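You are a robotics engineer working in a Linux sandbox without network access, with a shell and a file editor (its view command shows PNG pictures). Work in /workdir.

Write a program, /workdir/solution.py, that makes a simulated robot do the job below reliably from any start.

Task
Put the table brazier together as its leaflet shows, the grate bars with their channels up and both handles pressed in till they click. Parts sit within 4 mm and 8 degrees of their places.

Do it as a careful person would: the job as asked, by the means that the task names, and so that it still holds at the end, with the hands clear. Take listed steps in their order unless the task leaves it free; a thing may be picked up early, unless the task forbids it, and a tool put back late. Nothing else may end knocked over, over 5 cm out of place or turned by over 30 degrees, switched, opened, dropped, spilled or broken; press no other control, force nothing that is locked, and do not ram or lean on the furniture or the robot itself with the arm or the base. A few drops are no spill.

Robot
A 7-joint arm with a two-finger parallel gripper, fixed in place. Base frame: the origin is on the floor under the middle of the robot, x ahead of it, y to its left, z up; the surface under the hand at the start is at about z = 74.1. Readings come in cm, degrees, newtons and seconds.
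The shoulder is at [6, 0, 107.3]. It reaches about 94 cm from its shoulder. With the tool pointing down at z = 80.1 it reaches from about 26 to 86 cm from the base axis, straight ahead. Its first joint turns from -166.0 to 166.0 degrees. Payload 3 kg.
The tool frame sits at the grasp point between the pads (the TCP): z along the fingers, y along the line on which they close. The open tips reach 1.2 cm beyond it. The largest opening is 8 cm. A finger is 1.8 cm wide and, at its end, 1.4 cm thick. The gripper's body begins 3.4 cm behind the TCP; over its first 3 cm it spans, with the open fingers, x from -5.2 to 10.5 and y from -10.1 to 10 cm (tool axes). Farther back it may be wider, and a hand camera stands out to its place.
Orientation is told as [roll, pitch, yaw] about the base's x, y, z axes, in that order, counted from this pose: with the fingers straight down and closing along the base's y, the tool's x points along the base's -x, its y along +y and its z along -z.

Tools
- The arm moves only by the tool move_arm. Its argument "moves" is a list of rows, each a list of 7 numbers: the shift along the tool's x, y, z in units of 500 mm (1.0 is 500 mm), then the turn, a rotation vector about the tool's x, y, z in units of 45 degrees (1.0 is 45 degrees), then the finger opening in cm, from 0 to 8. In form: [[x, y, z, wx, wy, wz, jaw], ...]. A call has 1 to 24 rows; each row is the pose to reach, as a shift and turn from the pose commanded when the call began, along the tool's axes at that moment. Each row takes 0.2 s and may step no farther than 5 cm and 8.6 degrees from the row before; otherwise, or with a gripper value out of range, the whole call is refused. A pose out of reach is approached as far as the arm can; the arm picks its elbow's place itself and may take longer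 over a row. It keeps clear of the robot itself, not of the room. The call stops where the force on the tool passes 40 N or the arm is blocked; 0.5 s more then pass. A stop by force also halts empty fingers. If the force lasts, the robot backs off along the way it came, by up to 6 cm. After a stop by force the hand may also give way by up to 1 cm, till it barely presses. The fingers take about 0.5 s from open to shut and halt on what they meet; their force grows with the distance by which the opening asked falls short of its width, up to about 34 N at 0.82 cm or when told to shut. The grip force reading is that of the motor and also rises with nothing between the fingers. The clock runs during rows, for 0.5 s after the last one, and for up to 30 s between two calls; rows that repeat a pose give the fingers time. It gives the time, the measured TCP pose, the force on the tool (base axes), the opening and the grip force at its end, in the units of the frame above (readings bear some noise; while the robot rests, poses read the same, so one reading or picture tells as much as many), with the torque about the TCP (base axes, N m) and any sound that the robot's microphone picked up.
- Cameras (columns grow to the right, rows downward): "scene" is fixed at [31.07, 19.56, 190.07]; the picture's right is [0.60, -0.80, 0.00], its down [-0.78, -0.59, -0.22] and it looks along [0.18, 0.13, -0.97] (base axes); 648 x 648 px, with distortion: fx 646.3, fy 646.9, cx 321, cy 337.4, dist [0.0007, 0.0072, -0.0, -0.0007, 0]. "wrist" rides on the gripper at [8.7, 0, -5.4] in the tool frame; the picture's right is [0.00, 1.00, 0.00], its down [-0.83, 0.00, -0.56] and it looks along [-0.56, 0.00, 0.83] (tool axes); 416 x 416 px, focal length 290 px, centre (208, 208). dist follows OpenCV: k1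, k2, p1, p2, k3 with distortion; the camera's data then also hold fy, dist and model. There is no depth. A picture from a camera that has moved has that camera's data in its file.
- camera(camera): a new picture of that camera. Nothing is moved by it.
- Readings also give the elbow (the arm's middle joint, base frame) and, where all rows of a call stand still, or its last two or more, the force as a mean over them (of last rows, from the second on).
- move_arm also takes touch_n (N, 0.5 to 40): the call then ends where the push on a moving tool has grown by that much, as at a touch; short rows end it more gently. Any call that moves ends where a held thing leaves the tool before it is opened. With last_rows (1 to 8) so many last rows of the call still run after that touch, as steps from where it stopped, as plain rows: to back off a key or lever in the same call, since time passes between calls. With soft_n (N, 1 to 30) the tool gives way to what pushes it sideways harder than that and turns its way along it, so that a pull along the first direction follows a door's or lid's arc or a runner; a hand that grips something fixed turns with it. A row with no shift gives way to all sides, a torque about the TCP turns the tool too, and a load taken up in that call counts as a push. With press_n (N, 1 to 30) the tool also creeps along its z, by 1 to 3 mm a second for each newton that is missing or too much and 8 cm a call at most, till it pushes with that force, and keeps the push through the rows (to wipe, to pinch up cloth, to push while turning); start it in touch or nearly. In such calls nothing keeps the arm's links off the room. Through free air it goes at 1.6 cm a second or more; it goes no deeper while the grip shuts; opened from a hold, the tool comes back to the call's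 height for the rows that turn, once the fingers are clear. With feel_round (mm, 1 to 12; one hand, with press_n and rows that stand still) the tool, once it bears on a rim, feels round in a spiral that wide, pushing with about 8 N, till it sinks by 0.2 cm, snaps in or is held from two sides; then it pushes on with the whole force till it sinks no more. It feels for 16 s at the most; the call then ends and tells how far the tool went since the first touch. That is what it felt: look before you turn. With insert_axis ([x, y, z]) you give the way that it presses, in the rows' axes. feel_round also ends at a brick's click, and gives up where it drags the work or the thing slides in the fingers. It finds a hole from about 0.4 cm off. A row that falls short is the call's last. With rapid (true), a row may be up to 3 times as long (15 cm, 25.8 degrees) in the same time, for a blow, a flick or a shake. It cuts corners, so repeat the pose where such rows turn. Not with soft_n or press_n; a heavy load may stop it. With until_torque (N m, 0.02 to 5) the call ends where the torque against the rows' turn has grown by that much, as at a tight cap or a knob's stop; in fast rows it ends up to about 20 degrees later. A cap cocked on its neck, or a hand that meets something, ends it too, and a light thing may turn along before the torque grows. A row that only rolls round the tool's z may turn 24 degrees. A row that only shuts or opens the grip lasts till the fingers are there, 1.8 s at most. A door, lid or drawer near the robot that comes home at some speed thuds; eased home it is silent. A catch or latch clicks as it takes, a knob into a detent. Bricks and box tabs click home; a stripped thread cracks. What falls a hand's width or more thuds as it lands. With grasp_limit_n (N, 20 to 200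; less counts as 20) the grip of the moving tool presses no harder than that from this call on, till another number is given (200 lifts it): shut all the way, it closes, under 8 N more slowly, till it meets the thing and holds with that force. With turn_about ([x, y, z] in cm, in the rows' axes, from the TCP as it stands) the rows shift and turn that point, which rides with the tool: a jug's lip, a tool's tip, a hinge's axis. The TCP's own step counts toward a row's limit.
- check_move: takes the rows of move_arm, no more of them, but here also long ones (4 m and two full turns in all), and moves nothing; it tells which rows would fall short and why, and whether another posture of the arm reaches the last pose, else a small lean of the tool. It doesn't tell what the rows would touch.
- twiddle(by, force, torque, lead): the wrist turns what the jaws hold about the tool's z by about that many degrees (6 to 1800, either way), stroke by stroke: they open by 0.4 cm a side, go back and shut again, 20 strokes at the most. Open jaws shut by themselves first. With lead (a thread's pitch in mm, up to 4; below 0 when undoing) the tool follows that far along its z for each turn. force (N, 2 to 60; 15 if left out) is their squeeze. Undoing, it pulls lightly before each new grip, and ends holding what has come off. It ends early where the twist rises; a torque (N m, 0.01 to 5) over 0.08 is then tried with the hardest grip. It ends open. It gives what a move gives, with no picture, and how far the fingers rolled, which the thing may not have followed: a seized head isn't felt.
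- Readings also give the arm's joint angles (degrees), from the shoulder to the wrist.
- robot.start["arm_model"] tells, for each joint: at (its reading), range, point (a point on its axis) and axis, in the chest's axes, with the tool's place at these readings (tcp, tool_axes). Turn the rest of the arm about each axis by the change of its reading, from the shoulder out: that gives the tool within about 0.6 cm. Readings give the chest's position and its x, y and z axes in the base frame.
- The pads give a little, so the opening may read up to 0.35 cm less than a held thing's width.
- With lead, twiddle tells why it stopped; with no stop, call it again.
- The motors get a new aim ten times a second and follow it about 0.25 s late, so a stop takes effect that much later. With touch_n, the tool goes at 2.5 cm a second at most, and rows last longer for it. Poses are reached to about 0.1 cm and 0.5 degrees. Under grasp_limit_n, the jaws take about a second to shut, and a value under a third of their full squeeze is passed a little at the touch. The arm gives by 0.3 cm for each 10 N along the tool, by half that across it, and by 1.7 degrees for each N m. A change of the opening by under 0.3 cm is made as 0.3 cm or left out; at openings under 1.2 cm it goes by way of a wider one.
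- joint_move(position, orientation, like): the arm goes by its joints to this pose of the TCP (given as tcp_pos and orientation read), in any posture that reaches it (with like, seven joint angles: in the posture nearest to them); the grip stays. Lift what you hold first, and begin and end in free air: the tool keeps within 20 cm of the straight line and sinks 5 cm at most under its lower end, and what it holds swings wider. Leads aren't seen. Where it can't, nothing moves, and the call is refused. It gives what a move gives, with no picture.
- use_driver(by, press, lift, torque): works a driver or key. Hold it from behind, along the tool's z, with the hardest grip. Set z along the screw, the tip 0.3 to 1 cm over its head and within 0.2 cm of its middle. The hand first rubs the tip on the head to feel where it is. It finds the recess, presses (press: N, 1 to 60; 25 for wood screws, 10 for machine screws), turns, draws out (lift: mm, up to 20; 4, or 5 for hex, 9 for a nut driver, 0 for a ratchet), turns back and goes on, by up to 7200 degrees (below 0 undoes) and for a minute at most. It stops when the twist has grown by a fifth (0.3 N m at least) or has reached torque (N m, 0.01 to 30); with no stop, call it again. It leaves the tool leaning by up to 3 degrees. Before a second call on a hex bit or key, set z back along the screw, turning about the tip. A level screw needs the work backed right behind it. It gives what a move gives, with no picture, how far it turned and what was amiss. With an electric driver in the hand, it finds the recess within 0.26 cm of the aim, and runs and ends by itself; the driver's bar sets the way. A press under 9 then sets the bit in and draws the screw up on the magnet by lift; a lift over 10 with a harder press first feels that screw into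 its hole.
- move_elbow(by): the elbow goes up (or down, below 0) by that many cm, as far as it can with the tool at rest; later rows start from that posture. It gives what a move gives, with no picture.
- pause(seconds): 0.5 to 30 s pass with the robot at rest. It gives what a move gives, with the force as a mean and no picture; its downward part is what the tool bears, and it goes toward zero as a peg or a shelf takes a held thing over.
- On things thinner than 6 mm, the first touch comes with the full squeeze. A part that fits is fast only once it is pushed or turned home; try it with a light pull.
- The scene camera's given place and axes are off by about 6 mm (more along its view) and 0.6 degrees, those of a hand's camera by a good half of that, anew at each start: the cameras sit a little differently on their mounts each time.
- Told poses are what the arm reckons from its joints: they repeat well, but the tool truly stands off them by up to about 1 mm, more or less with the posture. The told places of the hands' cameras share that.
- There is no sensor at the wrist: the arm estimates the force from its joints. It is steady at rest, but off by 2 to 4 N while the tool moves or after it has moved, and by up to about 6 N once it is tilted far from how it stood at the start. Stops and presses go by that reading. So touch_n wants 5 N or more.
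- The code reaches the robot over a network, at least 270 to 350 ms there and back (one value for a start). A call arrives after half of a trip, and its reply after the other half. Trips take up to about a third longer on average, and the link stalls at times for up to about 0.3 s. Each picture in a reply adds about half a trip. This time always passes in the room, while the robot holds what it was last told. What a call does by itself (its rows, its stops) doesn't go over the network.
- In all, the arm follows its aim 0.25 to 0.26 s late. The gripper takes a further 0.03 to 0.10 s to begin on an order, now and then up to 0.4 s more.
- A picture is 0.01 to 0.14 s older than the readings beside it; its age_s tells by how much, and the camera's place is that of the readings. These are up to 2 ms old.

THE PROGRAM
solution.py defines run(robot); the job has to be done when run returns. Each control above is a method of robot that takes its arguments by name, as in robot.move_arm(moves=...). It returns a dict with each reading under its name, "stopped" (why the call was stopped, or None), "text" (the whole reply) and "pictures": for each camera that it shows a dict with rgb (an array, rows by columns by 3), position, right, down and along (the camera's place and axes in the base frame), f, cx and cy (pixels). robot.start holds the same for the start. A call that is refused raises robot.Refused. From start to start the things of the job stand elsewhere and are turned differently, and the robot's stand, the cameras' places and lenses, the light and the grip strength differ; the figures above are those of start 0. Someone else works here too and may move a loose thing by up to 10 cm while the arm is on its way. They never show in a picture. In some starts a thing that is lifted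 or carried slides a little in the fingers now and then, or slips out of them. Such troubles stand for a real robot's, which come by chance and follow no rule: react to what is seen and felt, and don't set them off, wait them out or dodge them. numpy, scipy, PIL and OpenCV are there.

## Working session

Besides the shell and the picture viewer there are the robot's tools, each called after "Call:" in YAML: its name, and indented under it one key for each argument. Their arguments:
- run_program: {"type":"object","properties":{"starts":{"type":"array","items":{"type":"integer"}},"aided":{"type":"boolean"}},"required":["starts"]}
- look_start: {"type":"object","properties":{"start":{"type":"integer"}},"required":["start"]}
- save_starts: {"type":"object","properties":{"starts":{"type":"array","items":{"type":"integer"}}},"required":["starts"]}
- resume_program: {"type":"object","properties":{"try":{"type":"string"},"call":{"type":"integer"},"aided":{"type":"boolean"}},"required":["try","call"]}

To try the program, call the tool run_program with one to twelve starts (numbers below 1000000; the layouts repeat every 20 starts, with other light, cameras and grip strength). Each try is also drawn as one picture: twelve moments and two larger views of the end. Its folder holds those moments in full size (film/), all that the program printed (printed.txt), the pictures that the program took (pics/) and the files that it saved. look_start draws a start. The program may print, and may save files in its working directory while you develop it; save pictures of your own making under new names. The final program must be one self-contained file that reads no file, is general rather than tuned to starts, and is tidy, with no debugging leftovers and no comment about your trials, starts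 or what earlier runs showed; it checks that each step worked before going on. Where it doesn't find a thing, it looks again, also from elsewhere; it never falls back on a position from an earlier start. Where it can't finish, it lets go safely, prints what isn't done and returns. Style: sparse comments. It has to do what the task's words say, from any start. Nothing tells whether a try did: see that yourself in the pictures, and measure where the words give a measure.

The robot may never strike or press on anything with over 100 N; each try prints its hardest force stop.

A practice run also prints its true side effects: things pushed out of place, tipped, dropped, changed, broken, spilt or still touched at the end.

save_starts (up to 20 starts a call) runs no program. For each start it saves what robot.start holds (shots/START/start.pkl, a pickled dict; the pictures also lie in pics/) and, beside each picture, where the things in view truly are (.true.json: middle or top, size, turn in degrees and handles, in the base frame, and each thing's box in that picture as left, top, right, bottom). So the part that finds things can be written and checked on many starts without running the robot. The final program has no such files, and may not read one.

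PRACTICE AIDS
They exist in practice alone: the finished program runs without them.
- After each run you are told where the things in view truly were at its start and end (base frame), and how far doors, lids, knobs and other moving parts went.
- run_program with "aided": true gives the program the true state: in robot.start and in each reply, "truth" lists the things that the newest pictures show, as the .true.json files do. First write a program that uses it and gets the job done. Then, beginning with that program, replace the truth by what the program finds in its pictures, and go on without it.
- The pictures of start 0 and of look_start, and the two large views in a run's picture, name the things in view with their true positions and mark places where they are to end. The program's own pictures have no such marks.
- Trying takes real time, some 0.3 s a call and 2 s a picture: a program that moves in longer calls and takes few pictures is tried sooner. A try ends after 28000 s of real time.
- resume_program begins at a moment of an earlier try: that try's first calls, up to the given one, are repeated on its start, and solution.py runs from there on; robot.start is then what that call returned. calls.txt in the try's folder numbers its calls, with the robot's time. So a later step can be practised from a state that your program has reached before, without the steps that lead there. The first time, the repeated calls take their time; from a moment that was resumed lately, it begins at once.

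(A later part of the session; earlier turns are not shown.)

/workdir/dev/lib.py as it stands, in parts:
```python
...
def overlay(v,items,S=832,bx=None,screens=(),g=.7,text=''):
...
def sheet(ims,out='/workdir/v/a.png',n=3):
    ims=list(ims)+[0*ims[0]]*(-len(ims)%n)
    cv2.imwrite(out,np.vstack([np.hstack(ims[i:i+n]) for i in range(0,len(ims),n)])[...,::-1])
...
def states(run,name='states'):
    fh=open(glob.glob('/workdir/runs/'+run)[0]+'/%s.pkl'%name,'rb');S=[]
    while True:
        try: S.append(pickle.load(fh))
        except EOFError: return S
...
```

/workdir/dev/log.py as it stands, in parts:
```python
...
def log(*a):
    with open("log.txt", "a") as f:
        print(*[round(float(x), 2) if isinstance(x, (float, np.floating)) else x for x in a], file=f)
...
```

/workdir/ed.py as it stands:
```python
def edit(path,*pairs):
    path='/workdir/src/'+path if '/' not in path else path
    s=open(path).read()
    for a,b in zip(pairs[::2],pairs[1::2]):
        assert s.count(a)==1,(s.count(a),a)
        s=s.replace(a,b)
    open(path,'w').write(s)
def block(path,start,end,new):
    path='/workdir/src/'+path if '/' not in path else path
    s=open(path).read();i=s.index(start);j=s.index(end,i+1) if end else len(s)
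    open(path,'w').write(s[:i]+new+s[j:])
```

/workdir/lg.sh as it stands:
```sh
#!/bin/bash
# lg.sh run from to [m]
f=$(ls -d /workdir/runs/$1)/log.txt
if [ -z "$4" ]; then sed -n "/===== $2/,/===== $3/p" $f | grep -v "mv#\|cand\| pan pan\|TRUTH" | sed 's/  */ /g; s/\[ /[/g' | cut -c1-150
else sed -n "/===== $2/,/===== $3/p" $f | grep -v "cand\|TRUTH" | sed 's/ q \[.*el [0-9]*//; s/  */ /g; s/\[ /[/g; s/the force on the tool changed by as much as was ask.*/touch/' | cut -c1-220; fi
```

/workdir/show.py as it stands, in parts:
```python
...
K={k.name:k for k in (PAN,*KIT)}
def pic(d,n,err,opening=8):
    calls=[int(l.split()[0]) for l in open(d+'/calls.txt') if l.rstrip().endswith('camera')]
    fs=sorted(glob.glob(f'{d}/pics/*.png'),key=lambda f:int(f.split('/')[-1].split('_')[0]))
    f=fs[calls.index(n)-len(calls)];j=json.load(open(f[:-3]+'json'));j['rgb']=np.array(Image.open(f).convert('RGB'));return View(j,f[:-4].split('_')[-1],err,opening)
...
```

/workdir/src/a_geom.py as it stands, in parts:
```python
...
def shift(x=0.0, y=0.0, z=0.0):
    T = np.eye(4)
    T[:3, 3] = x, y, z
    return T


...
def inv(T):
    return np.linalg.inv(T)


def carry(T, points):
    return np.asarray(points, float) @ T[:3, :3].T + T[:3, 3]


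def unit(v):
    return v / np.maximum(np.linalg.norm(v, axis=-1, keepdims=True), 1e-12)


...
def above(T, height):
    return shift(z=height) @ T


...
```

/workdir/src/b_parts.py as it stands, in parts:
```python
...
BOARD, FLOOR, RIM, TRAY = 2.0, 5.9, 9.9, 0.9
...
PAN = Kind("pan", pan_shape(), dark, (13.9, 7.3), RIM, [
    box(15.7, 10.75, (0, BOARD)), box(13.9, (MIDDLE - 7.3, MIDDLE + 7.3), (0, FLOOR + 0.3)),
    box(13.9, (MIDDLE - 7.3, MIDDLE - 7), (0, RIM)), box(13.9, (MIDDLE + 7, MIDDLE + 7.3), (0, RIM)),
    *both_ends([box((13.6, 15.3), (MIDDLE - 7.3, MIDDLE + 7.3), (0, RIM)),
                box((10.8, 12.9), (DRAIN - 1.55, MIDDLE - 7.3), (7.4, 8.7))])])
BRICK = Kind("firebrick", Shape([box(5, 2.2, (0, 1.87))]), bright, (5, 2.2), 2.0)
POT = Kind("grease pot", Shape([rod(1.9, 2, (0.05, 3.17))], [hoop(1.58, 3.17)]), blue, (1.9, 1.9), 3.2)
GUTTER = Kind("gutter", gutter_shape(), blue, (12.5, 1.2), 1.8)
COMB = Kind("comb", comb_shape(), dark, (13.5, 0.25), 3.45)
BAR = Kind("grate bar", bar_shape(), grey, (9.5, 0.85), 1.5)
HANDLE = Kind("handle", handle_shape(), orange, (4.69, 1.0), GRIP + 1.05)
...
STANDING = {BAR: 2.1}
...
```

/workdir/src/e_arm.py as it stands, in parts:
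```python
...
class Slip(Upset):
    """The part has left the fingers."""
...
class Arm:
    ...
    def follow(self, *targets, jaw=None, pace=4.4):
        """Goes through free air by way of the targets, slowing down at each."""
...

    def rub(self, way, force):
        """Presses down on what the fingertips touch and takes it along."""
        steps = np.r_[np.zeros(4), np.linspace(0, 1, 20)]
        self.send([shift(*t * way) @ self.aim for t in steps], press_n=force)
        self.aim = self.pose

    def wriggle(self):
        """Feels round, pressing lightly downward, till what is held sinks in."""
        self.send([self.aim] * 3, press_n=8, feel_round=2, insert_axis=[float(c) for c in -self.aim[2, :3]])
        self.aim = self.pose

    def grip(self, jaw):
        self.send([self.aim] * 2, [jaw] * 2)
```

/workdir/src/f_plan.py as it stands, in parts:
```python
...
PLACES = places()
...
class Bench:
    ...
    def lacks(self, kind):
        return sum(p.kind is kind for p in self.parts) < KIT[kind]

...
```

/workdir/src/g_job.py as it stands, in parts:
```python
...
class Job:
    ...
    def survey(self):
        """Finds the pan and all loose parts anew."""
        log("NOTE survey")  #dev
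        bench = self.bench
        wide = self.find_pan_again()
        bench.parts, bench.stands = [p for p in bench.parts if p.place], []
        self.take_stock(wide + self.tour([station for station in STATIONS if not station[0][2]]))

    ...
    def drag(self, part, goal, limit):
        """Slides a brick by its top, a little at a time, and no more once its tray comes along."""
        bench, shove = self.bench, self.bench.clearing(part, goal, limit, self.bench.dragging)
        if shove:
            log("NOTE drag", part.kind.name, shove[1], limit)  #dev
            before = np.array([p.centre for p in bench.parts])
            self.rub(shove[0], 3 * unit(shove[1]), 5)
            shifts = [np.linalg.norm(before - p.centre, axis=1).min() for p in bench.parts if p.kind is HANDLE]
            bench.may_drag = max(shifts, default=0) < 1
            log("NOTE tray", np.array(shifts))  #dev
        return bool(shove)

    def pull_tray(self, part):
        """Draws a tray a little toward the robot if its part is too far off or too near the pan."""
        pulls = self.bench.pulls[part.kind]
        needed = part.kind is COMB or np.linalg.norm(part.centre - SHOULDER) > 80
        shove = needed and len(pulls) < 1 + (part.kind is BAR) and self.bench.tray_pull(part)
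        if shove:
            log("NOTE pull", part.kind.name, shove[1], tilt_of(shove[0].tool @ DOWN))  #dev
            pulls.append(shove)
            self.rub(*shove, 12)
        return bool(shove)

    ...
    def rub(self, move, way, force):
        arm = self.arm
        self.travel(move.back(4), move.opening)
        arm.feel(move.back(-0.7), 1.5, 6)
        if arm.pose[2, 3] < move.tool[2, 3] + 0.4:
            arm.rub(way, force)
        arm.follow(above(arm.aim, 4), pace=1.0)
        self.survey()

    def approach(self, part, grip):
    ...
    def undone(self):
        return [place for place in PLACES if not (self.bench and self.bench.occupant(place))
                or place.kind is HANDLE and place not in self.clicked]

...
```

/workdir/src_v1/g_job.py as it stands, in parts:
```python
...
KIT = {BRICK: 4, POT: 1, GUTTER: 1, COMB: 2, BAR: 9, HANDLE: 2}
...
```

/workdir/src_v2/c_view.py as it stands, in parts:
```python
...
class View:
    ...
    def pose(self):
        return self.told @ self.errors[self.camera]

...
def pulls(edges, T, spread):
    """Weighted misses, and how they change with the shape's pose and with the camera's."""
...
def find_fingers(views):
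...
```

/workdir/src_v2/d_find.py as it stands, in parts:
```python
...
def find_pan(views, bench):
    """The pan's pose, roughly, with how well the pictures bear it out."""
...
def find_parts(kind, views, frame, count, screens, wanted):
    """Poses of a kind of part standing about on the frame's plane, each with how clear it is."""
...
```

```bash
cd /workdir && cp -r src src_v3 && python3 - <<'E'
from ed import *
block('e_arm.py','    def rub(self','    def wriggle','''    def rub(self, way, force):
        """Presses down on what the fingertips touch and takes it along; gives the way gone."""
        start = self.pose
        for _ in range(3):
            left = way - (self.aim - start)[:3, 3] * [1, 1, 0]
            steps = np.r_[np.zeros(4), np.linspace(0, 1, 20)]
            if not self.send([shift(*t * left) @ self.aim for t in steps], press_n=force):
                break
        self.aim = self.pose
        return (self.pose - start)[:3, 3] * [1, 1, 0]

''')
edit('g_job.py','''            pulls.append(shove)
            self.rub(*shove, 12)
''','''            pulls.append((shove[0], self.rub(*shove, 12)))
            self.survey()
''','''            self.rub(shove[0], 3 * unit(shove[1]), 5)
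''','''            self.rub(shove[0], 3 * unit(shove[1]), 5)
            self.survey()
''','''        if arm.pose[2, 3] < move.tool[2, 3] + 0.4:
            arm.rub(way, force)
        arm.follow(above(arm.aim, 4), pace=1.0)
        self.survey()
''','''        gone = arm.rub(way, force) if arm.pose[2, 3] < move.tool[2, 3] + 0.4 else 0 * way
        arm.follow(above(arm.aim, 4), pace=1.0)
        return gone
''')
E
cat > dev/drop.py <<'E'

# harness: lets go of the held part somewhere on its way, to practise the recovery
RNG = None
DROPS = {"left": None}
_send, _pick = Arm.send, Job.pick
def pick(self, part, grip):
    global RNG
    DROPS["job"] = self
    RNG = RNG or np.random.default_rng(int(self.robot.start["pictures"]["wrist"]["rgb"].sum()) if self.robot.start.get("pictures") else 1)
    DROPS["left"] = RNG.integers(4, 30) if RNG.random() < CHANCE[part.kind] and not part.stray else None
    return _pick(self, part, grip)
def send(self, poses, jaws=None, **options):
    job = DROPS.get("job")
    if job and job.held and DROPS["left"] is not None and not jaws and not options:
        k = DROPS["left"]
        if k < len(poses):
            DROPS["left"] = None
            poses = (list(poses) + [poses[-1]] * 3)[:k + 3]
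            _send(self, poses, [self.jaw] * k + [min(8, self.opening + 0.6)] * 3)
            log("NOTE DROP", job.held.kind.name, carry(inv(job.bench.pan.pose), poses[k][:3, 3]).round())
            raise Slip("the part slipped out of the fingers")
        DROPS["left"] -= len(poses)
    elif job and job.held and options: DROPS["left"] = None
    return _send(self, poses, jaws, **options)
Arm.send, Job.pick = send, pick
CHANCE = {BRICK: .25, POT: .3, GUTTER: .3, COMB: .1, BAR: .3, HANDLE: .5}
E
cat > dev/skip.py <<'E'

_review = Job.review
def review(self, spot):
    _review(self, spot)
    place = self.undone()[0]
    if self.bench.lacks(place.kind):
        PLACES.remove(place); KIT[place.kind] -= 1
        if place.kind is COMB:
            for p in [p for p in PLACES if p.kind is BAR]: PLACES.remove(p)
    else:
        DROPS["odd"] = DROPS.get("odd", 0) + 1
        if DROPS["odd"] > 1: raise self.robot.Refused("enough")
Job.review = review
E
python3 build.py dev dev/drop.py dev/skip.py
```

```text
1800 lines
```

Call:
run_program:
  starts: [0,2,6,7,9,10,21,25,34,36]
  aided: true

```text
start 0: the program did not end by itself; ended at 55 s after 32 calls; force stops 0; side effects: none; picture: runs/026_start0/film.png
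truly, at the start (base frame, cm): brazier pan middle [55.5, 39.6, 79.0], turned -48.0 degrees; grate bar middle [20.6, 48.5, 76.9], turned 54.0 degrees; grate bar middle [22.6, 51.2, 76.9], turned 54.0 degrees; grate bar middle [24.6, 54.0, 76.9], turned 54.0 degrees; grate bar middle [26.6, 56.7, 76.9], turned 54.0 degrees; grate bar middle [28.6, 59.5, 76.9], turned 54.0 degrees; grate bar middle [30.6, 62.3, 76.9], turned 54.0 degrees; grate bar middle [32.6, 65.0, 76.9], turned 54.0 degrees; grate bar middle [34.6, 67.8, 76.9], turned 54.0 degrees; grate bar middle [36.6, 70.5, 76.9], turned 54.0 degrees; grate comb middle [41.5, 27.0, 76.7], turned -51.0 degrees; grate comb middle [44.4, 29.4, 76.7], turned -51.0 degrees; grease gutter middle [38.1, 24.2, 75.9], turned -51.0 degrees; small firebrick middle [66.3, -3.3, 76.0], turned -121.0 degrees; small firebrick middle [68.7, 8.0, 76.0], turned 42.0 degrees; small firebrick middle [74.3, 13.1, 76.0], turned 42.0 degrees
truly, at the end (base frame, cm): brazier pan middle [55.5, 39.6, 79.0], turned -48.0 degrees; grate bar middle [20.6, 48.5, 76.9], turned 54.0 degrees; grate bar middle [22.6, 51.2, 76.9], turned 54.0 degrees; grate bar middle [24.6, 54.0, 76.9], turned 54.0 degrees; grate bar middle [26.6, 56.7, 76.9], turned 54.0 degrees; grate bar middle [28.6, 59.5, 76.9], turned 54.0 degrees; grate bar middle [30.6, 62.3, 76.9], turned 54.0 degrees; grate bar middle [32.6, 65.0, 76.9], turned 54.0 degrees; grate bar middle [34.6, 67.8, 76.9], turned 54.0 degrees; grate bar middle [36.6, 70.5, 76.9], turned 54.0 degrees; grate comb middle [41.5, 27.0, 76.7], turned -51.0 degrees; grate comb middle [44.4, 29.4, 76.7], turned -51.0 degrees; grease gutter middle [38.1, 24.2, 75.9], turned -51.0 degrees; small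 firebrick middle [66.3, -3.3, 76.0], turned -121.0 degrees; small firebrick middle [68.7, 8.0, 76.0], turned 42.0 degrees; small firebrick middle [74.3, 13.1, 76.0], turned 42.0 degrees

start 2: the program ran to its end; ended at 496 s after 221 calls; force stops 0; side effects: none; picture: runs/026_start2/film.png
truly, at the start (base frame, cm): brazier pan middle [66.3, 18.7, 79.0], turned -83.0 degrees; grate bar middle [40.8, 49.0, 76.9], turned 1.0 degrees; grate bar middle [44.2, 49.1, 76.9], turned 1.0 degrees; grate bar middle [47.6, 49.1, 76.9], turned 1.0 degrees; grate bar middle [51.0, 49.2, 76.9], turned 1.0 degrees; grate bar middle [54.4, 49.3, 76.9], turned 1.0 degrees; grate bar middle [57.8, 49.4, 76.9], turned 1.0 degrees; grate bar middle [61.2, 49.4, 76.9], turned 1.0 degrees; grate bar middle [64.6, 49.5, 76.9], turned 1.0 degrees; grate bar middle [68.0, 49.6, 76.9], turned 1.0 degrees; grate comb middle [46.9, 15.9, 76.6], turned -86.0 degrees; grate comb middle [50.6, 16.2, 76.6], turned -86.0 degrees; grease gutter middle [42.5, 15.6, 75.8], turned -86.0 degrees; small firebrick middle [51.0, -15.3, 75.9], turned 6.0 degrees; small firebrick middle [58.5, -14.6, 75.9], turned 6.0 degrees; small firebrick middle [66.1, -13.8, 75.9], turned 6.0 degrees
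truly, at the end (base frame, cm): brazier pan middle [66.3, 18.8, 79.0], turned -83.0 degrees; grate bar middle [40.8, 49.0, 76.9], turned 1.0 degrees; grate bar middle [44.2, 49.1, 76.9], turned 1.0 degrees; grate bar middle [47.6, 49.1, 76.9], turned 1.0 degrees; grate bar middle [51.0, 49.2, 76.9], turned 1.0 degrees; grate bar middle [54.4, 49.3, 76.9], turned 1.0 degrees; grate bar middle [57.8, 49.4, 76.9], turned 1.0 degrees; grate bar middle [61.2, 49.4, 76.9], turned 1.0 degrees; grate bar middle [64.6, 49.5, 76.9], turned 1.0 degrees; grate bar middle [68.0, 49.6, 76.9], turned 1.0 degrees; grate comb middle [74.4, 19.7, 83.8], turned -83.0 degrees; grate comb middle [50.6, 16.2, 76.6], turned -86.0 degrees; grease gutter middle [58.5, 17.8, 82.7], turned -83.0 degrees; small firebrick middle [67.4, 28.3, 80.9], turned -83.0 degrees; small firebrick middle [66.9, 0.2, 75.9], turned -82.0 degrees; small firebrick middle [68.2, 22.1, 80.9], turned -83.0 degrees
trying again: the part slipped out of the fingers
trying again: the part slipped out of the fingers
trying again: the fingers did not get round the comb
trying again: the fingers did not get round the comb
stopped: enough
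not done: comb 2, grate bar 1, grate bar 2, grate bar 3, grate bar 4, grate bar 5, grate bar 6, grate bar 7, grate bar 8, grate bar 9, handle 1, handle 2

start 6: the program ran to its end; ended at 893 s after 392 calls; force stops 0; side effects: none; picture: runs/026_start6/film.png
truly, at the start (base frame, cm): brazier pan middle [72.0, 19.0, 78.2], turned -94.0 degrees; grate bar middle [53.2, 48.8, 76.1], turned 2.0 degrees; grate bar middle [56.6, 48.9, 76.1], turned 2.0 degrees; grate bar middle [60.0, 49.0, 76.1], turned 2.0 degrees; grate bar middle [63.4, 49.1, 76.1], turned 2.0 degrees; grate bar middle [66.8, 49.2, 76.1], turned 2.0 degrees; grate bar middle [70.2, 49.3, 76.1], turned 2.0 degrees; grate bar middle [73.6, 49.4, 76.1], turned 2.0 degrees; grate bar middle [77.0, 49.5, 76.1], turned 2.0 degrees; grate bar middle [80.4, 49.6, 76.1], turned 2.0 degrees; grate comb middle [52.1, 19.8, 75.9], turned -93.0 degrees; grate comb middle [55.9, 19.6, 75.9], turned -93.0 degrees; grease gutter middle [47.7, 20.1, 75.1], turned -93.0 degrees; small firebrick middle [56.4, -18.7, 75.2], turned -170.0 degrees; small firebrick middle [64.9, -15.4, 75.2], turned -1.0 degrees; small firebrick middle [72.5, -15.6, 75.2], turned -1.0 degrees
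truly, at the end (base frame, cm): brazier pan middle [72.0, 19.0, 78.2], turned -94.0 degrees; grate bar middle [72.5, 7.1, 84.5], turned -94.0 degrees; grate bar middle [72.6, 10.0, 84.5], turned -94.0 degrees; grate bar middle [72.8, 13.1, 84.5], turned -94.0 degrees; grate bar middle [73.1, 16.0, 84.5], turned -94.0 degrees; grate bar middle [66.7, 49.2, 76.4], turned 2.0 degrees; grate bar middle [70.2, 49.3, 76.3], turned 2.0 degrees; grate bar middle [73.6, 49.4, 76.1], turned 2.0 degrees; grate bar middle [77.0, 49.5, 76.1], turned 2.0 degrees; grate bar middle [80.4, 49.6, 76.1], turned 2.0 degrees; grate comb middle [80.1, 18.5, 83.1], turned -94.0 degrees; grate comb middle [68.4, 19.4, 83.1], turned -94.0 degrees; grease gutter middle [64.0, 19.6, 82.0], turned -94.0 degrees; small firebrick middle [75.0, 28.2, 80.2], turned 86.0 degrees; small firebrick middle [71.6, 0.1, 74.9], turned 90.0 degrees; small firebrick middle [74.0, 15.8, 80.2], turned -94.0 degrees
trying again: the part slipped out of the fingers
trying again: the part slipped out of the fingers
trying again: the part slipped out of the fingers
trying again: the part slipped out of the fingers
trying again: the fingers did not get round the grate bar
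trying again: the fingers did not get round the grate bar
stopped: enough
not done: grate bar 7, grate bar 8, grate bar 9, handle 1, handle 2

start 7: the program ran to its end; ended at 444 s after 201 calls; force stops 0; side effects: none; picture: runs/026_start7/film.png
truly, at the start (base frame, cm): brazier pan middle [58.5, 14.6, 79.9], turned -84.0 degrees; grate bar middle [39.9, 47.5, 77.8], turned 6.0 degrees; grate bar middle [43.3, 47.9, 77.8], turned 6.0 degrees; grate bar middle [46.6, 48.2, 77.8], turned 6.0 degrees; grate bar middle [50.0, 48.6, 77.8], turned 6.0 degrees; grate bar middle [53.4, 49.0, 77.8], turned 6.0 degrees; grate bar middle [56.8, 49.3, 77.8], turned 6.0 degrees; grate bar middle [60.2, 49.7, 77.8], turned 6.0 degrees; grate bar middle [63.5, 50.0, 77.8], turned 6.0 degrees; grate bar middle [66.9, 50.4, 77.8], turned 6.0 degrees; grate comb middle [40.6, 14.1, 77.6], turned -84.0 degrees; grate comb middle [44.4, 14.5, 77.6], turned -84.0 degrees; grease gutter middle [36.2, 13.7, 76.8], turned -84.0 degrees; small firebrick middle [41.1, -23.2, 76.8], turned 144.0 degrees; small firebrick middle [50.7, -18.0, 76.9], turned -176.0 degrees; small firebrick middle [58.2, -24.5, 76.9], turned 6.0 degrees
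truly, at the end (base frame, cm): brazier pan middle [58.5, 14.6, 79.9], turned -84.0 degrees; grate bar middle [39.9, 47.5, 77.8], turned 6.0 degrees; grate bar middle [43.3, 47.9, 77.8], turned 6.0 degrees; grate bar middle [46.6, 48.2, 77.8], turned 6.0 degrees; grate bar middle [50.0, 48.6, 77.8], turned 6.0 degrees; grate bar middle [53.4, 49.0, 77.8], turned 6.0 degrees; grate bar middle [56.8, 49.3, 77.8], turned 6.0 degrees; grate bar middle [60.2, 49.7, 77.8], turned 6.0 degrees; grate bar middle [63.5, 50.0, 77.8], turned 6.0 degrees; grate bar middle [66.9, 50.4, 77.8], turned 6.0 degrees; grate comb middle [40.6, 14.1, 77.6], turned -84.0 degrees; grate comb middle [44.4, 14.5, 77.6], turned -84.0 degrees; grease gutter middle [50.3, 13.7, 84.0], turned -84.0 degrees; small firebrick middle [59.7, 24.1, 81.9], turned 97.0 degrees; small firebrick middle [61.7, 5.5, 81.9], turned 96.0 degrees; small firebrick middle [60.3, 18.0, 81.9], turned -84.0 degrees
trying again: the part slipped out of the fingers
trying again: the part slipped out of the fingers
trying again: the fingers did not get round the comb
trying again: the fingers did not get round the comb
stopped: enough
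not done: comb 1, comb 2, grate bar 1, grate bar 2, grate bar 3, grate bar 4, grate bar 5, grate bar 6, grate bar 7, grate bar 8, grate bar 9, handle 1, handle 2

start 9: the program did not end by itself; ended at 52 s after 32 calls; force stops 0; side effects: none; picture: runs/026_start9/film.png
truly, at the start (base frame, cm): brazier pan middle [66.1, -5.7, 78.3], turned -97.0 degrees; grate bar middle [56.3, 29.9, 76.2], turned -14.0 degrees; grate bar middle [59.6, 29.1, 76.2], turned -14.0 degrees; grate bar middle [62.9, 28.3, 76.2], turned -14.0 degrees; grate bar middle [66.2, 27.5, 76.2], turned -14.0 degrees; grate bar middle [69.6, 26.7, 76.2], turned -14.0 degrees; grate bar middle [72.9, 25.9, 76.2], turned -14.0 degrees; grate bar middle [76.2, 25.1, 76.2], turned -14.0 degrees; grate bar middle [79.5, 24.3, 76.2], turned -14.0 degrees; grate bar middle [82.8, 23.5, 76.2], turned -14.0 degrees; grate comb middle [49.0, -3.7, 76.0], turned -97.0 degrees; grate comb middle [52.8, -4.2, 76.0], turned -97.0 degrees; grease gutter middle [41.7, -2.5, 74.7], turned 84.0 degrees; small firebrick middle [42.6, -36.5, 75.3], turned -61.0 degrees; small firebrick middle [52.3, -36.8, 75.3], turned -7.0 degrees; small firebrick middle [59.8, -37.7, 75.3], turned -7.0 degrees
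truly, at the end (base frame, cm): brazier pan middle [66.1, -5.7, 78.3], turned -97.0 degrees; grate bar middle [56.3, 29.9, 76.2], turned -14.0 degrees; grate bar middle [59.6, 29.1, 76.2], turned -14.0 degrees; grate bar middle [62.9, 28.3, 76.2], turned -14.0 degrees; grate bar middle [66.2, 27.5, 76.2], turned -14.0 degrees; grate bar middle [69.6, 26.7, 76.2], turned -14.0 degrees; grate bar middle [72.9, 25.9, 76.2], turned -14.0 degrees; grate bar middle [76.2, 25.1, 76.2], turned -14.0 degrees; grate bar middle [79.5, 24.3, 76.2], turned -14.0 degrees; grate bar middle [82.8, 23.5, 76.2], turned -14.0 degrees; grate comb middle [49.0, -3.7, 76.0], turned -97.0 degrees; grate comb middle [52.8, -4.2, 76.0], turned -97.0 degrees; grease gutter middle [41.7, -2.5, 74.7], turned 84.0 degrees; small firebrick middle [42.6, -36.5, 75.3], turned -61.0 degrees; small firebrick middle [52.3, -36.8, 75.3], turned -7.0 degrees; small firebrick middle [59.8, -37.7, 75.3], turned -7.0 degrees

start 10: the program ran to its end; ended at 936 s after 413 calls; force stops 0; side effects: none; picture: runs/026_start10/film.png
truly, at the start (base frame, cm): brazier pan middle [64.0, 0.3, 79.5], turned -96.0 degrees; grate bar middle [52.6, 34.6, 77.4], turned -15.0 degrees; grate bar middle [55.9, 33.8, 77.4], turned -15.0 degrees; grate bar middle [59.2, 32.9, 77.4], turned -15.0 degrees; grate bar middle [62.5, 32.1, 77.4], turned -15.0 degrees; grate bar middle [65.8, 31.2, 77.4], turned -15.0 degrees; grate bar middle [69.1, 30.4, 77.4], turned -15.0 degrees; grate bar middle [72.4, 29.5, 77.4], turned -15.0 degrees; grate bar middle [75.7, 28.7, 77.4], turned -15.0 degrees; grate bar middle [78.9, 27.8, 77.4], turned -15.0 degrees; grate comb middle [46.4, 2.9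, 77.2], turned -97.0 degrees; grate comb middle [50.2, 2.4, 77.2], turned -97.0 degrees; grease gutter middle [42.0, 3.4, 76.4], turned -97.0 degrees; small firebrick middle [40.3, -34.5, 76.5], turned -20.0 degrees; small firebrick middle [49.3, -34.3, 76.5], turned -13.0 degrees; small firebrick middle [58.1, -34.3, 76.5], turned -2.0 degrees
truly, at the end (base frame, cm): brazier pan middle [64.1, 0.3, 79.5], turned -96.0 degrees; grate bar middle [64.3, -11.7, 85.8], turned -96.0 degrees; grate bar middle [64.6, -8.7, 85.8], turned -95.0 degrees; grate bar middle [64.8, -5.7, 85.8], turned -95.0 degrees; grate bar middle [60.9, 25.3, 77.6], turned -16.0 degrees; grate bar middle [65.9, 31.3, 77.4], turned -15.0 degrees; grate bar middle [65.4, 0.2, 85.8], turned -96.0 degrees; grate bar middle [65.6, 3.2, 85.8], turned -96.0 degrees; grate bar middle [66.0, 6.3, 85.8], turned -96.0 degrees; grate bar middle [79.0, 27.8, 77.4], turned -15.0 degrees; grate comb middle [72.2, -0.4, 84.4], turned -96.0 degrees; grate comb middle [60.5, 0.8, 84.4], turned -96.0 degrees; grease gutter middle [56.2, 1.0, 83.3], turned -96.0 degrees; small firebrick middle [40.6, -34.2, 76.5], turned -21.0 degrees; small firebrick middle [65.5, -9.2, 81.5], turned -96.0 degrees; small firebrick middle [66.6, 3.3, 81.5], turned -96.0 degrees
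trying again: the part slipped out of the fingers
trying again: the part slipped out of the fingers
trying again: the fingers did not get round the grate bar
trying again: the fingers did not get round the grate bar
stopped: enough
not done: grate bar 8, grate bar 9, handle 1, handle 2

start 21: the program ran to its end; ended at 763 s after 307 calls; force stops 1, the hardest at 40 N; side effects: none; picture: runs/026_start21/film.png
truly, at the start (base frame, cm): brazier pan middle [73.6, 15.1, 79.3], turned -94.0 degrees; grate bar middle [55.8, 51.7, 77.2], turned -14.0 degrees; grate bar middle [59.1, 50.9, 77.2], turned -14.0 degrees; grate bar middle [62.4, 50.0, 77.2], turned -14.0 degrees; grate bar middle [65.7, 49.2, 77.2], turned -14.0 degrees; grate bar middle [69.0, 48.4, 77.2], turned -14.0 degrees; grate bar middle [72.3, 47.5, 77.2], turned -14.0 degrees; grate bar middle [75.6, 46.7, 77.2], turned -14.0 degrees; grate bar middle [78.9, 45.9, 77.2], turned -14.0 degrees; grate bar middle [82.2, 45.0, 77.2], turned -14.0 degrees; grate comb middle [55.6, 17.4, 77.0], turned -93.0 degrees; grate comb middle [59.4, 17.2, 77.0], turned -93.0 degrees; grease gutter middle [51.2, 17.7, 76.2], turned -93.0 degrees; small firebrick middle [52.1, -15.3, 76.3], turned -104.0 degrees; small firebrick middle [60.5, -21.6, 76.3], turned -7.0 degrees; small firebrick middle [68.0, -22.5, 76.3], turned -7.0 degrees
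truly, at the end (base frame, cm): brazier pan middle [73.7, 15.1, 79.3], turned -94.0 degrees; grate bar middle [55.8, 51.7, 77.2], turned -14.0 degrees; grate bar middle [59.1, 50.9, 77.2], turned -14.0 degrees; grate bar middle [62.4, 50.0, 77.2], turned -14.0 degrees; grate bar middle [65.7, 49.2, 77.2], turned -14.0 degrees; grate bar middle [69.0, 48.4, 77.2], turned -14.0 degrees; grate bar middle [72.3, 47.5, 77.2], turned -14.0 degrees; grate bar middle [75.6, 46.7, 77.2], turned -14.0 degrees; grate bar middle [78.9, 45.9, 77.2], turned -14.0 degrees; grate bar middle [82.2, 45.0, 77.2], turned -14.0 degrees; grate comb middle [81.8, 14.5, 84.2], turned -94.0 degrees; grate comb middle [58.9, 15.9, 74.6], turned -96.0 degrees; grease gutter middle [65.7, 15.6, 83.1], turned -94.0 degrees; small firebrick middle [53.1, -16.7, 76.3], turned 66.0 degrees; small firebrick middle [76.6, 24.1, 81.3], turned -94.0 degrees; small firebrick middle [75.2, 5.6, 81.3], turned -94.0 degrees
trying again: the part slipped out of the fingers
trying again: the grease pot is not where it was
trying again: the part slipped out of the fingers
trying again: the part slipped out of the fingers
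the brazier is assembled

start 25: the program ran to its end; ended at 1057 s after 483 calls; force stops 0; side effects: none; picture: runs/026_start25/film.png
truly, at the start (base frame, cm): brazier pan middle [66.2, 4.1, 78.7], turned -90.0 degrees; grate bar middle [50.8, 34.6, 76.6], turned 12.0 degrees; grate bar middle [54.1, 35.3, 76.6], turned 12.0 degrees; grate bar middle [57.5, 36.0, 76.6], turned 12.0 degrees; grate bar middle [60.8, 36.7, 76.6], turned 12.0 degrees; grate bar middle [64.1, 37.4, 76.6], turned 12.0 degrees; grate bar middle [67.5, 38.2, 76.6], turned 12.0 degrees; grate bar middle [70.8, 38.9, 76.6], turned 12.0 degrees; grate bar middle [74.1, 39.6, 76.6], turned 12.0 degrees; grate bar middle [77.4, 40.3, 76.6], turned 12.0 degrees; grate comb middle [47.0, 4.3, 76.3], turned -88.0 degrees; grate comb middle [50.8, 4.4, 76.3], turned -88.0 degrees; grease gutter middle [42.6, 4.1, 75.5], turned -88.0 degrees; small firebrick middle [48.7, -30.3, 75.6], turned 2.0 degrees; small firebrick middle [56.3, -30.0, 75.6], turned 2.0 degrees; small firebrick middle [63.9, -29.7, 75.6], turned 2.0 degrees
truly, at the end (base frame, cm): brazier pan middle [66.3, 4.1, 78.7], turned -90.0 degrees; grate bar middle [67.6, -7.8, 85.0], turned -90.0 degrees; grate bar middle [67.5, -4.8, 85.0], turned -90.0 degrees; grate bar middle [57.5, 36.0, 76.6], turned 12.0 degrees; grate bar middle [67.6, 1.2, 85.0], turned -90.0 degrees; grate bar middle [67.5, 4.2, 85.0], turned -90.0 degrees; grate bar middle [67.5, 7.2, 85.0], turned -90.0 degrees; grate bar middle [67.6, 10.2, 85.0], turned -90.0 degrees; grate bar middle [67.5, 13.2, 85.0], turned -90.0 degrees; grate bar middle [67.6, 16.2, 85.0], turned -90.0 degrees; grate comb middle [74.4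, 4.2, 83.5], turned -90.0 degrees; grate comb middle [62.6, 4.2, 83.5], turned -90.0 degrees; grease gutter middle [58.3, 4.1, 82.4], turned -90.0 degrees; small firebrick middle [68.5, 13.5, 80.6], turned -90.0 degrees; small firebrick middle [68.5, -5.2, 80.6], turned -90.0 degrees; small firebrick middle [68.5, 7.3, 80.6], turned -90.0 degrees
trying again: the firebrick is not where it was
trying again: the part slipped out of the fingers
trying again: the part slipped out of the fingers
trying again: the part slipped out of the fingers
the brazier is assembled

start 34: the program ran to its end; ended at 1214 s after 548 calls; force stops 0; side effects: none; picture: runs/026_start34/film.png
truly, at the start (base frame, cm): brazier pan middle [72.3, 25.8, 79.6], turned -86.0 degrees; grate bar middle [46.2, 58.2, 77.5], turned -2.0 degrees; grate bar middle [49.6, 58.2, 77.5], turned -2.0 degrees; grate bar middle [53.0, 58.1, 77.5], turned -2.0 degrees; grate bar middle [56.4, 58.0, 77.5], turned -2.0 degrees; grate bar middle [59.8, 57.9, 77.5], turned -2.0 degrees; grate bar middle [63.2, 57.8, 77.5], turned -2.0 degrees; grate bar middle [66.6, 57.7, 77.5], turned -2.0 degrees; grate bar middle [70.0, 57.6, 77.5], turned -2.0 degrees; grate bar middle [73.4, 57.5, 77.5], turned -2.0 degrees; grate comb middle [52.1, 25.1, 77.3], turned -88.0 degrees; grate comb middle [55.9, 25.3, 77.3], turned -88.0 degrees; grease gutter middle [47.7, 25.0, 76.5], turned -88.0 degrees; small firebrick middle [52.9, -13.6, 76.6], turned 143.0 degrees; small firebrick middle [61.6, -6.8, 76.6], turned 4.0 degrees; small firebrick middle [69.2, -6.2, 76.6], turned 4.0 degrees
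truly, at the end (base frame, cm): brazier pan middle [72.3, 25.8, 79.6], turned -86.0 degrees; grate bar middle [74.5, 14.0, 85.9], turned -86.0 degrees; grate bar middle [74.1, 17.0, 85.9], turned -86.0 degrees; grate bar middle [74.1, 20.0, 85.9], turned -86.0 degrees; grate bar middle [73.8, 23.0, 85.9], turned -86.0 degrees; grate bar middle [73.7, 26.5, 86.4], turned -79.0 degrees; grate bar middle [73.3, 28.9, 85.9], turned -86.0 degrees; grate bar middle [73.2, 31.9, 85.9], turned -86.0 degrees; grate bar middle [72.8, 34.9, 85.9], turned -86.0 degrees; grate bar middle [72.6, 37.9, 85.9], turned -86.0 degrees; grate comb middle [80.5, 26.4, 84.5], turned -86.0 degrees; grate comb middle [68.7, 25.6, 84.5], turned -86.0 degrees; grease gutter middle [64.4, 25.2, 83.4], turned -86.0 degrees; small firebrick middle [73.9, 35.3, 81.6], turned 94.0 degrees; small firebrick middle [75.3, 16.6, 81.6], turned -86.0 degrees; small firebrick middle [74.3, 29.1, 81.6], turned -86.0 degrees
trying again: the firebrick is not where it was
trying again: the part slipped out of the fingers
trying again: the part slipped out of the fingers
trying again: the part slipped out of the fingers
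the brazier is assembled

start 36: the program ran to its end; ended at 501 s after 184 calls; force stops 2, the hardest at 40 N; side effects: none; picture: runs/026_start36/film.png
truly, at the start (base frame, cm): brazier pan middle [57.5, -39.5, 78.4], turned -129.0 degrees; grate bar middle [62.9, -4.1, 76.3], turned -43.0 degrees; grate bar middle [65.4, -6.4, 76.3], turned -43.0 degrees; grate bar middle [67.9, -8.7, 76.3], turned -43.0 degrees; grate bar middle [70.4, -11.0, 76.3], turned -43.0 degrees; grate bar middle [72.8, -13.4, 76.3], turned -43.0 degrees; grate bar middle [75.3, -15.7, 76.3], turned -43.0 degrees; grate bar middle [77.8, -18.0, 76.3], turned -43.0 degrees; grate bar middle [80.3, -20.3, 76.3], turned -43.0 degrees; grate bar middle [82.8, -22.6, 76.3], turned -43.0 degrees; grate comb middle [43.9, -26.4, 76.1], turned -128.0 degrees; grate comb middle [46.9, -28.7, 76.1], turned -128.0 degrees; grease gutter middle [40.4, -23.7, 75.2], turned -128.0 degrees; small firebrick middle [18.8, -51.6, 75.2], turned -90.0 degrees; small firebrick middle [27.6, -62.3, 75.3], turned 133.0 degrees; small firebrick middle [31.6, -66.5, 75.3], turned -49.0 degrees
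truly, at the end (base frame, cm): brazier pan middle [57.5, -39.5, 78.4], turned -129.0 degrees; grate bar middle [62.9, -4.1, 76.3], turned -43.0 degrees; grate bar middle [65.4, -6.4, 76.3], turned -43.0 degrees; grate bar middle [67.9, -8.7, 76.3], turned -43.0 degrees; grate bar middle [70.4, -11.0, 76.3], turned -43.0 degrees; grate bar middle [72.8, -13.4, 76.3], turned -43.0 degrees; grate bar middle [75.3, -15.7, 76.3], turned -43.0 degrees; grate bar middle [77.8, -18.0, 76.3], turned -43.0 degrees; grate bar middle [80.3, -20.3, 76.3], turned -43.0 degrees; grate bar middle [82.8, -22.6, 76.3], turned -43.0 degrees; grate comb middle [43.9, -26.4, 76.1], turned -128.0 degrees; grate comb middle [46.9, -28.7, 76.1], turned -128.0 degrees; grease gutter middle [40.4, -23.7, 75.2], turned -128.0 degrees; small firebrick middle [65.1, -33.7, 80.3], turned -129.0 degrees; small firebrick middle [30.6, -65.9, 75.3], turned 133.0 degrees; small firebrick middle [34.0, -69.1, 75.3], turned -49.0 degrees
trying again: the fingers did not get round the firebrick
trying again: the firebrick is not where it was
trying again: the part slipped out of the fingers
trying again: the firebrick is not where it was
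trying again: the fingers did not get round the firebrick
stopped: enough
not done: firebrick 4, grease pot, gutter, comb 1, comb 2, grate bar 1, grate bar 2, grate bar 3, grate bar 4, grate bar 5, grate bar 6, grate bar 7, grate bar 8, grate bar 9, handle 1, handle 2
```

```bash
cd /workdir; for s in 0 9; do cat runs/026_start$s/printed.txt; tail -2 runs/026_start$s/calls.txt; tail -3 runs/026_start$s/log.txt | cut -c1-150; ls -la --time-style=full-iso runs/026_start$s | cut -c25-; done; free -m; cat /sys/fs/cgroup/memory.max /sys/fs/cgroup/memory.events /sys/fs/cgroup/memory.peak 2>/dev/null; python3 sm.py '026*' x 800
```

```text
31 54.1 s move_arm
32 54.4 s camera
   cand grease pot 0.61 0.36 0.33 [ 10.1 -23.4  -0.2] 3
   cand grease pot 0.6 0.35 0.32 [-10.8 -22.3  -0.1] 3
   cand grease pot 0.58 0.35 0.32 [-10.8 -22.3  -0.3] 1

t    4096 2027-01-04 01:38:58.001931513 +0000 .
t    4096 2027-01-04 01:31:28.453912552 +0000 ..
t     561 1970-01-01 00:00:00.000000000 +0000 calls.txt
t    4096 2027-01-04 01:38:57.733931502 +0000 film
t 1099312 1970-01-01 00:00:00.000000000 +0000 film.png
t    3869 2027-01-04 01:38:43.589930905 +0000 log.txt
t    4096 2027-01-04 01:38:28.521930270 +0000 pics
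t       0 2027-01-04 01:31:28.777623349 +0000 printed.txt
t   86049 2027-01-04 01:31:28.461946153 +0000 solution.py
31 51.0 s move_arm
32 51.3 s camera
   cand grease pot 0.62 0.32 0.26 [-11.1 -24.9  -0.6] 3
   cand grease pot 0.62 0.33 0.26 [-11.1 -24.9  -0.6] 3
   cand gutter 0.9 0.69 0.68 [ -0.4 -24.2  -0.4] 23

t    4096 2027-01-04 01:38:34.097930505 +0000 .
t    4096 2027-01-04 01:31:28.453912552 +0000 ..
t     561 1970-01-01 00:00:00.000000000 +0000 calls.txt
t    4096 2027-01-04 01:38:33.721930489 +0000 film
t 1253339 1970-01-01 00:00:00.000000000 +0000 film.png
t    4099 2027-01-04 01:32:20.497914747 +0000 log.txt
t    4096 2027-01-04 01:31:36.743126796 +0000 pics
t       0 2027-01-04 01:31:00.394306558 +0000 printed.txt
t   86049 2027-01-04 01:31:00.128217307 +0000 solution.py
               total        used        free      shared  buff/cache   available
Mem:            3984         351        3620          13         237        3632
Swap:              0           0           0
026_start0 (end  #31) | 
026_start10 (end bar 8 #413) | [brick 1] #41 thud; #41 DROP firebrick [ 36. -19. 13.]; #41 the part slipped out of the fingers; #51 review; [brick 3] #73 unwind; [comb 1] #163 pull comb [-4.16 0.53 -0. ] 0.0; #167 survey; [bar 1] #231 unwind; #245 slide -0.1,-0.3,3; [bar 4] #304 DROP grate bar [-21. -4. 14.]; #304 the part slipped out of the fingers; #313 review; [bar 5] #322 the fingers did not get round the grate bar; #332 review; [bar 8] #401 the fingers did not get round the grate bar; #411 review
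026_start2 (end comb 2 #221) | [brick 2] #62 DROP firebrick [17. -2. 13.]; #62 the part slipped out of the fingers; #72 review; [gutter] #147 DROP gutter [ 5. -8. 12.]; #147 the part slipped out of the fingers; #157 review; [comb 1] #158 unwind; [comb 2] #190 the fingers did not get round the comb; #200 review; #209 the fingers did not get round the comb; #219 review
026_start21 (end handle 2 #307) | #9 unwind; [brick 3] #87 DROP firebrick [ 24. -18. 13.]; #87 the part slipped out of the fingers; #97 review; [brick 4] #117 FORCE 40 N  0.0 4.43 29.8; [pot] #127 the grease pot is not where it was; #127 survey; [comb 1] #193 pull comb [-4.19 0.24 -0. ] 0.0; #197 survey; [comb 2] #250 DROP comb [ 1. -7. 14.]; #250 the part slipped out of the fingers; #259 review; [handle 2] #296 DROP handle [28. 3. 14.]; #296 the part slipped out of the fingers; #305 review
026_start25 (end handle 2 #483) | [brick 2] #57 the firebrick is not where it was; #57 survey; #90 slide -0.0,-0.4,-0; [comb 2] #207 pull comb [-4.2 -0.14 -0. ] 0.0; #211 survey; [bar 2] #285 slide -0.1,-0.2,3; #286 DROP grate bar [ 8. -1. 15.]; #286 the part slipped out of the fingers; #295 review; [bar 3] #305 thud; #305 DROP grate bar [-29. -8. 14.]; #305 the part slipped out of the fingers; #314 review; [handle 2] #472 the part slipped out of the fingers; #481 review
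026_start34 (end handle 2 #548) | [brick 2] #57 the firebrick is not where it was; #57 survey; [comb 2] #205 pull comb [-4.2 -0.15 -0. ] 0.0; #209 survey; [bar 2] #283 DROP grate bar [ 8. -1. 14.]; #283 the part slipped out of the fingers; #292 review; [bar 3] #306 high 1.2; #311 high 1.21; #316 high 1.23; #321 high 1.21; [bar 5] #365 DROP grate bar [-1. -1. 14.]; #365 the part slipped out of the fingers; #375 review; [bar 6] #394 high 1.26; #399 high 1.12; [bar 9] #453 pull grate bar [-4.2 0.13 0. ] 12.0; #457 survey; [handle 1] #509 DROP handle [ 21. -14. 11.]; #509 the part slipped out of the fingers; #519 review; [handle 2] #547 TILT bar 5; #548 TILT bar 5
026_start36 (end brick 4 #184) | [brick 3] #82 FORCE 40 N  0.0 1.3 0.0; #84 the fingers did not get round the firebrick; #94 review; #97 the firebrick is not where it was; #97 survey; #126 FORCE 40 N  0.0 4.14 0.1; #129 DROP firebrick [-3. 2. 12.]; #129 the part slipped out of the fingers; #139 review; [brick 4] #142 the firebrick is not where it was; #142 survey; #172 the fingers did not get round the firebrick; #182 review
026_start6 (end bar 7 #392) | [brick 2] #62 DROP firebrick [16. 1. 13.]; #62 the part slipped out of the fingers; #72 review; [gutter] #149 high 0.33; #154 high 0.31; [comb 2] #183 pull comb [-4.19 0.22 -0. ] 0.0; #187 survey; [bar 4] #302 DROP grate bar [ 2. -1. 15.]; #302 the part slipped out of the fingers; #311 review; [bar 5] #321 DROP grate bar [-28. -7. 8.]; #321 the part slipped out of the fingers; #331 review; [bar 6] #342 DROP grate bar [-28. -4. 8.]; #342 the part slipped out of the fingers; #352 review; [bar 7] #361 the fingers did not get round the grate bar; #371 review; #380 the fingers did not get round the grate bar; #390 review
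026_start7 (end comb 1 #201) | [brick 3] #83 DROP firebrick [-3. 2. 13.]; #83 the part slipped out of the fingers; #93 review; [gutter] #148 DROP gutter [ 5. -8. 12.]; #148 the part slipped out of the fingers; #158 review; [comb 1] #167 the fingers did not get round the comb; #167 unwind; #180 review; #189 the fingers did not get round the comb; #199 review; #200 TILT gutter 90; #201 TILT gutter 90
026_start9 (end  #31) | 
```

```bash
cd /workdir && dmesg 2>/dev/null | grep -i -E "oom|killed" | tail -4 | cut -c1-200; cat > t32.py <<'E'
exec(open('/workdir/show.py').read().split("if __name__")[0])
import resource
def log(*a): pass
d='/workdir/runs/026_start2';st=states('026_start2')[0]
calls=[int(l.split()[0]) for l in open(d+'/calls.txt') if l.rstrip().endswith('camera')][:16]
print(resource.getrusage(0).ru_maxrss/1e3)
V=[pic(d,n,st['errors']) for n in calls];t=time.time()
find_fingers(V[:3]);st['errors'].update(states('026_start2')[0]['errors']);find_pan(V[:3],74)
views=V[:3]+[v for v in V[3:] if v.pose[2,3]>0][:8]
for kind in KIT:
    f=find_parts(kind,views,above(st['frame'],STANDING.get(kind,TRAY)),KIT[kind],[(PAN.shape,st['pan'])],lambda T:True);print(kind.name,np.sort([q for q,_ in f])[::-1][:KIT[kind]+1])
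print(resource.getrusage(0).ru_maxrss/1e3,time.time()-t)
E
python3 t32.py; ./lg.sh 026_start36 "firebrick 3" "firebrick 4" m | head -24
```

```text
226.892
firebrick [0.88 0.87 0.86 0.83 0.56]
grease pot [0.76 0.37]
gutter [0.73 0.32]
comb [0.72 0.69 0.38]
grate bar [0.69 0.67 0.66 0.66 0.66 0.65 0.65 0.65 0.61 0.35]
handle [0.63 0.56 0.42]
489.716 37.208414793014526
===== firebrick 3
plan 10.09 [0. 0.] [0. 1.05 -0. ]
 lean 16.0 wrist 73.03 53.49 6.02 [0.4 3.23]
 mv#76 t196.5 n17 [24.88 -59.32 84.21] [0. -0.1 42.6] miss [0. 0.01 0.02 0. -0.1 0.01] F [-0.9 -0.2 0.5] M [0.01 -0.01 0.2 ] jaw 8.0 8.01 0.0 
 #77 refit firebrick moved [0.07 -0.05 -0. -0.36 -0.06 0.11] support 0.82 err [0.08 -0.02 -0.01] tilt 0.3 0
 lean 16.0 wrist 73.1 53.51 6.01 [0.4 3.23]
 mv#78 t199.6 n5 [26.82 -61.38 80.2 ] [-16.2 0. 42.6] miss [0.03 -0.04 -0.03 0.2 0.17 0.08] F [-1. 0.9 -0.1] M [0.02 -0.04 0.04] jaw 6.01 6.01 0.0 
 #79 refit firebrick moved [0.04 -0.03 -0.04 -1.45 -0.6 0.03] support 0.78 err [0.12 -0.02 -0.05] tilt 1.86 0
 lean 16.02 wrist 73.37 53.57 5.97 [0.4 3.22]
 mv#80 t202.6 n4 [27.11 -61.57 78.66] [-16.1 -0.5 42.6] miss [-0.03 0.07 0.05 0.1 0.27 0.09] F [-0.1 0.7 0.8] M [0.03 0.1 0.12] jaw 5.97 6.01 0.0 
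 mv#81 t204.6 n5 [27.48 -62.05 76.82] [-15.8 -0.9 43. ] miss [0.02 -0.01 -0.02 -0.2 -0.22 -0.18] F [-0.8 0.7 -0.1] M [0.05 -0.04 0.15] jaw 5.97 6.01 0.1 {'touch_n': 7} 
 mv#82 t206.1 n2 [27.44 -62.12 77.34] [-16.4 -0.5 42.9] miss [0.08 -0.17 -0.5 0.5 0.3 -0.11] F [-1.7 2.2 5.2] M [0.21 0. 0.18] jaw 0.0 1.3 0.0 stopped in row 1: the force on the tool passed its limit at 40 N (the {'stops
 mv#83 t208.2 n2 [27.47 -62.18 77.34] [-16.3 -0.6 42.9] miss [0.02 -0.06 0.02 -0.1 -0.1 0.03] F [-0.5 -0.9 0.3] M [0.13 0.04 0.16] jaw 5.97 5.94 0.1 {'stops so far': '1, the hardest at 40 N'}
 mv#84 t210.4 n5 [26.98 -61.53 79.69] [-15.9 -0.6 42.9] miss [0.04 -0.1 0.02 -0.1 0.09 -0.17] F [-0.4 0. -0.2] M [0.04 0.04 0.02] jaw 5.97 5.94 0.0 {'stops so far': '1, the hardest at 40 N'}
MISHAP the fingers did not get round the firebrick
 mv#85 t212.2 n4 [26.89 -61.51 87.38] [-15.9 -0.7 42.9] miss [0.07 0.03 0.03 -0.05 -0.05 -0.06] F [0.1 -0.6 -0.9] M [0.01 0.04 0.07] jaw 5.97 5.94 0.0 {'stops so far': '1, the hardest at 40 N'}
 mv#86 t218.0 n24 [30.76 -57.24 92.79] [-0.1 4.4 -131.2] miss [-0.06 0.02 -0.05 0.1 0.2 0.03] F [-0.5 -0.4 -0.1] M [0.07 0.05 0.1 ] jaw 8.0 8.01 0.0 {'stops so far': '1, the hardest at 40 N'}
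 mv#88 t221.7 n10 [24.86 -55.42 92.55] [0. 2.2 -71. ] miss [0.05 -0.03 -0.02 0.01 0. -0.17] F [-0.5 0.2 1. ] M [0.03 -0.04 0.03] jaw 8.0 8.01 0.1 {'stops so far': '1, the hardest at 40 N'}
 mv#90 t225.4 n8 [28.95 -61.93 93.34] [0.1 32.2 -41.5] miss [0.01 0.04 -0.02 -0.27 -0. 0.28] F [-2.5 0.1 -0.8] M [0.09 -0.12 0.01] jaw 8.0 8.01 0.0 {'stops so far': '1, the hardest at 40 N'}
 mv#92 t228.6 n8 [21.34 -60.43 92.78] [-0.2 4.2 -11.2] miss [-0.04 -0.01 -0.04 0.2 0. 0.03] F [-0.3 0.6 -0.4] M [0.06 0.18 0.05] jaw 8.0 8.01 0.1 {'stops so far': '1, the hardest at 40 N'}
 mv#94 t232.5 n11 [24.48 -64.88 93.13] [-0.1 9.1 54. ] miss [0.01 0.04 0.05 0.13 -0.1 -0.17] F [-0.5 1.6 0.5] M [-0.21 -0.05 0.1 ] jaw 8.0 8.01 0.1 {'stops so far': '1, the hardest at 40 N'}
NOTE review
 #95 pan pan moved [-0.03 0.04 0. -0. -0. 0.01] support 0.56 err [-0.03 -0. -0.03] tilt 0.0 0
===== firebrick 3
```

```bash
cd /workdir && cat > dev/rev.py <<'E'
exec(open('/workdir/show.py').read().split("if __name__")[0])
import os
def reviews(pattern, lacking=True):
    out=[]
    for d in sorted(glob.glob('/workdir/runs/'+pattern)):
        if os.path.exists(d+'/reviews.pkl'):
            L=open(d+'/log.txt').read().split('NOTE review\n')
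            for st,l in zip(states(d.split('/')[-1],'reviews'),L):
                st['dir']=d;st['name']=d.split('/')[-1].replace('_start','/')+'#%d'%st['n']
                st['slip']='slipped' in l.split('MISHAP')[-1]
                cur=l.split('===== ')[-1].split('\n')[0].rstrip('0123456789 ')
                st['kind']=K.get(cur)
                if st['slip'] or not lacking: out.append(st)
    return out
def views_of(st): return [pic(st['dir'],n,st['errors'],o) for n,o in st['views']]
def truths_of(st):
    seen={}
    for tr in st['truths']:
        for t in tr or []: seen[(t['name'],tuple(np.round(t['centre'],0)))]=t
    return list(seen.values())
E
cat > t33.py <<'E'
exec(open('/workdir/dev/rev.py').read())
R=reviews('02[36]*');print(len(R))
ims=[overlay(views_of(st)[1],[],330,text=st['name']+' '+st['kind'].name.split()[-1]) for st in R]
sheet(ims,n=6);print(truths_of(R[0])[1])
E
python3 t33.py
```

```text
22
{'name': 'grate bar', 'centre': [74.3, -1.3, 85.8], 'size': [1.7, 19.0, 1.5], 'yaw': -85.0, 'tilt': 0, 'foot_top_z': [85.0, 86.5]}
```

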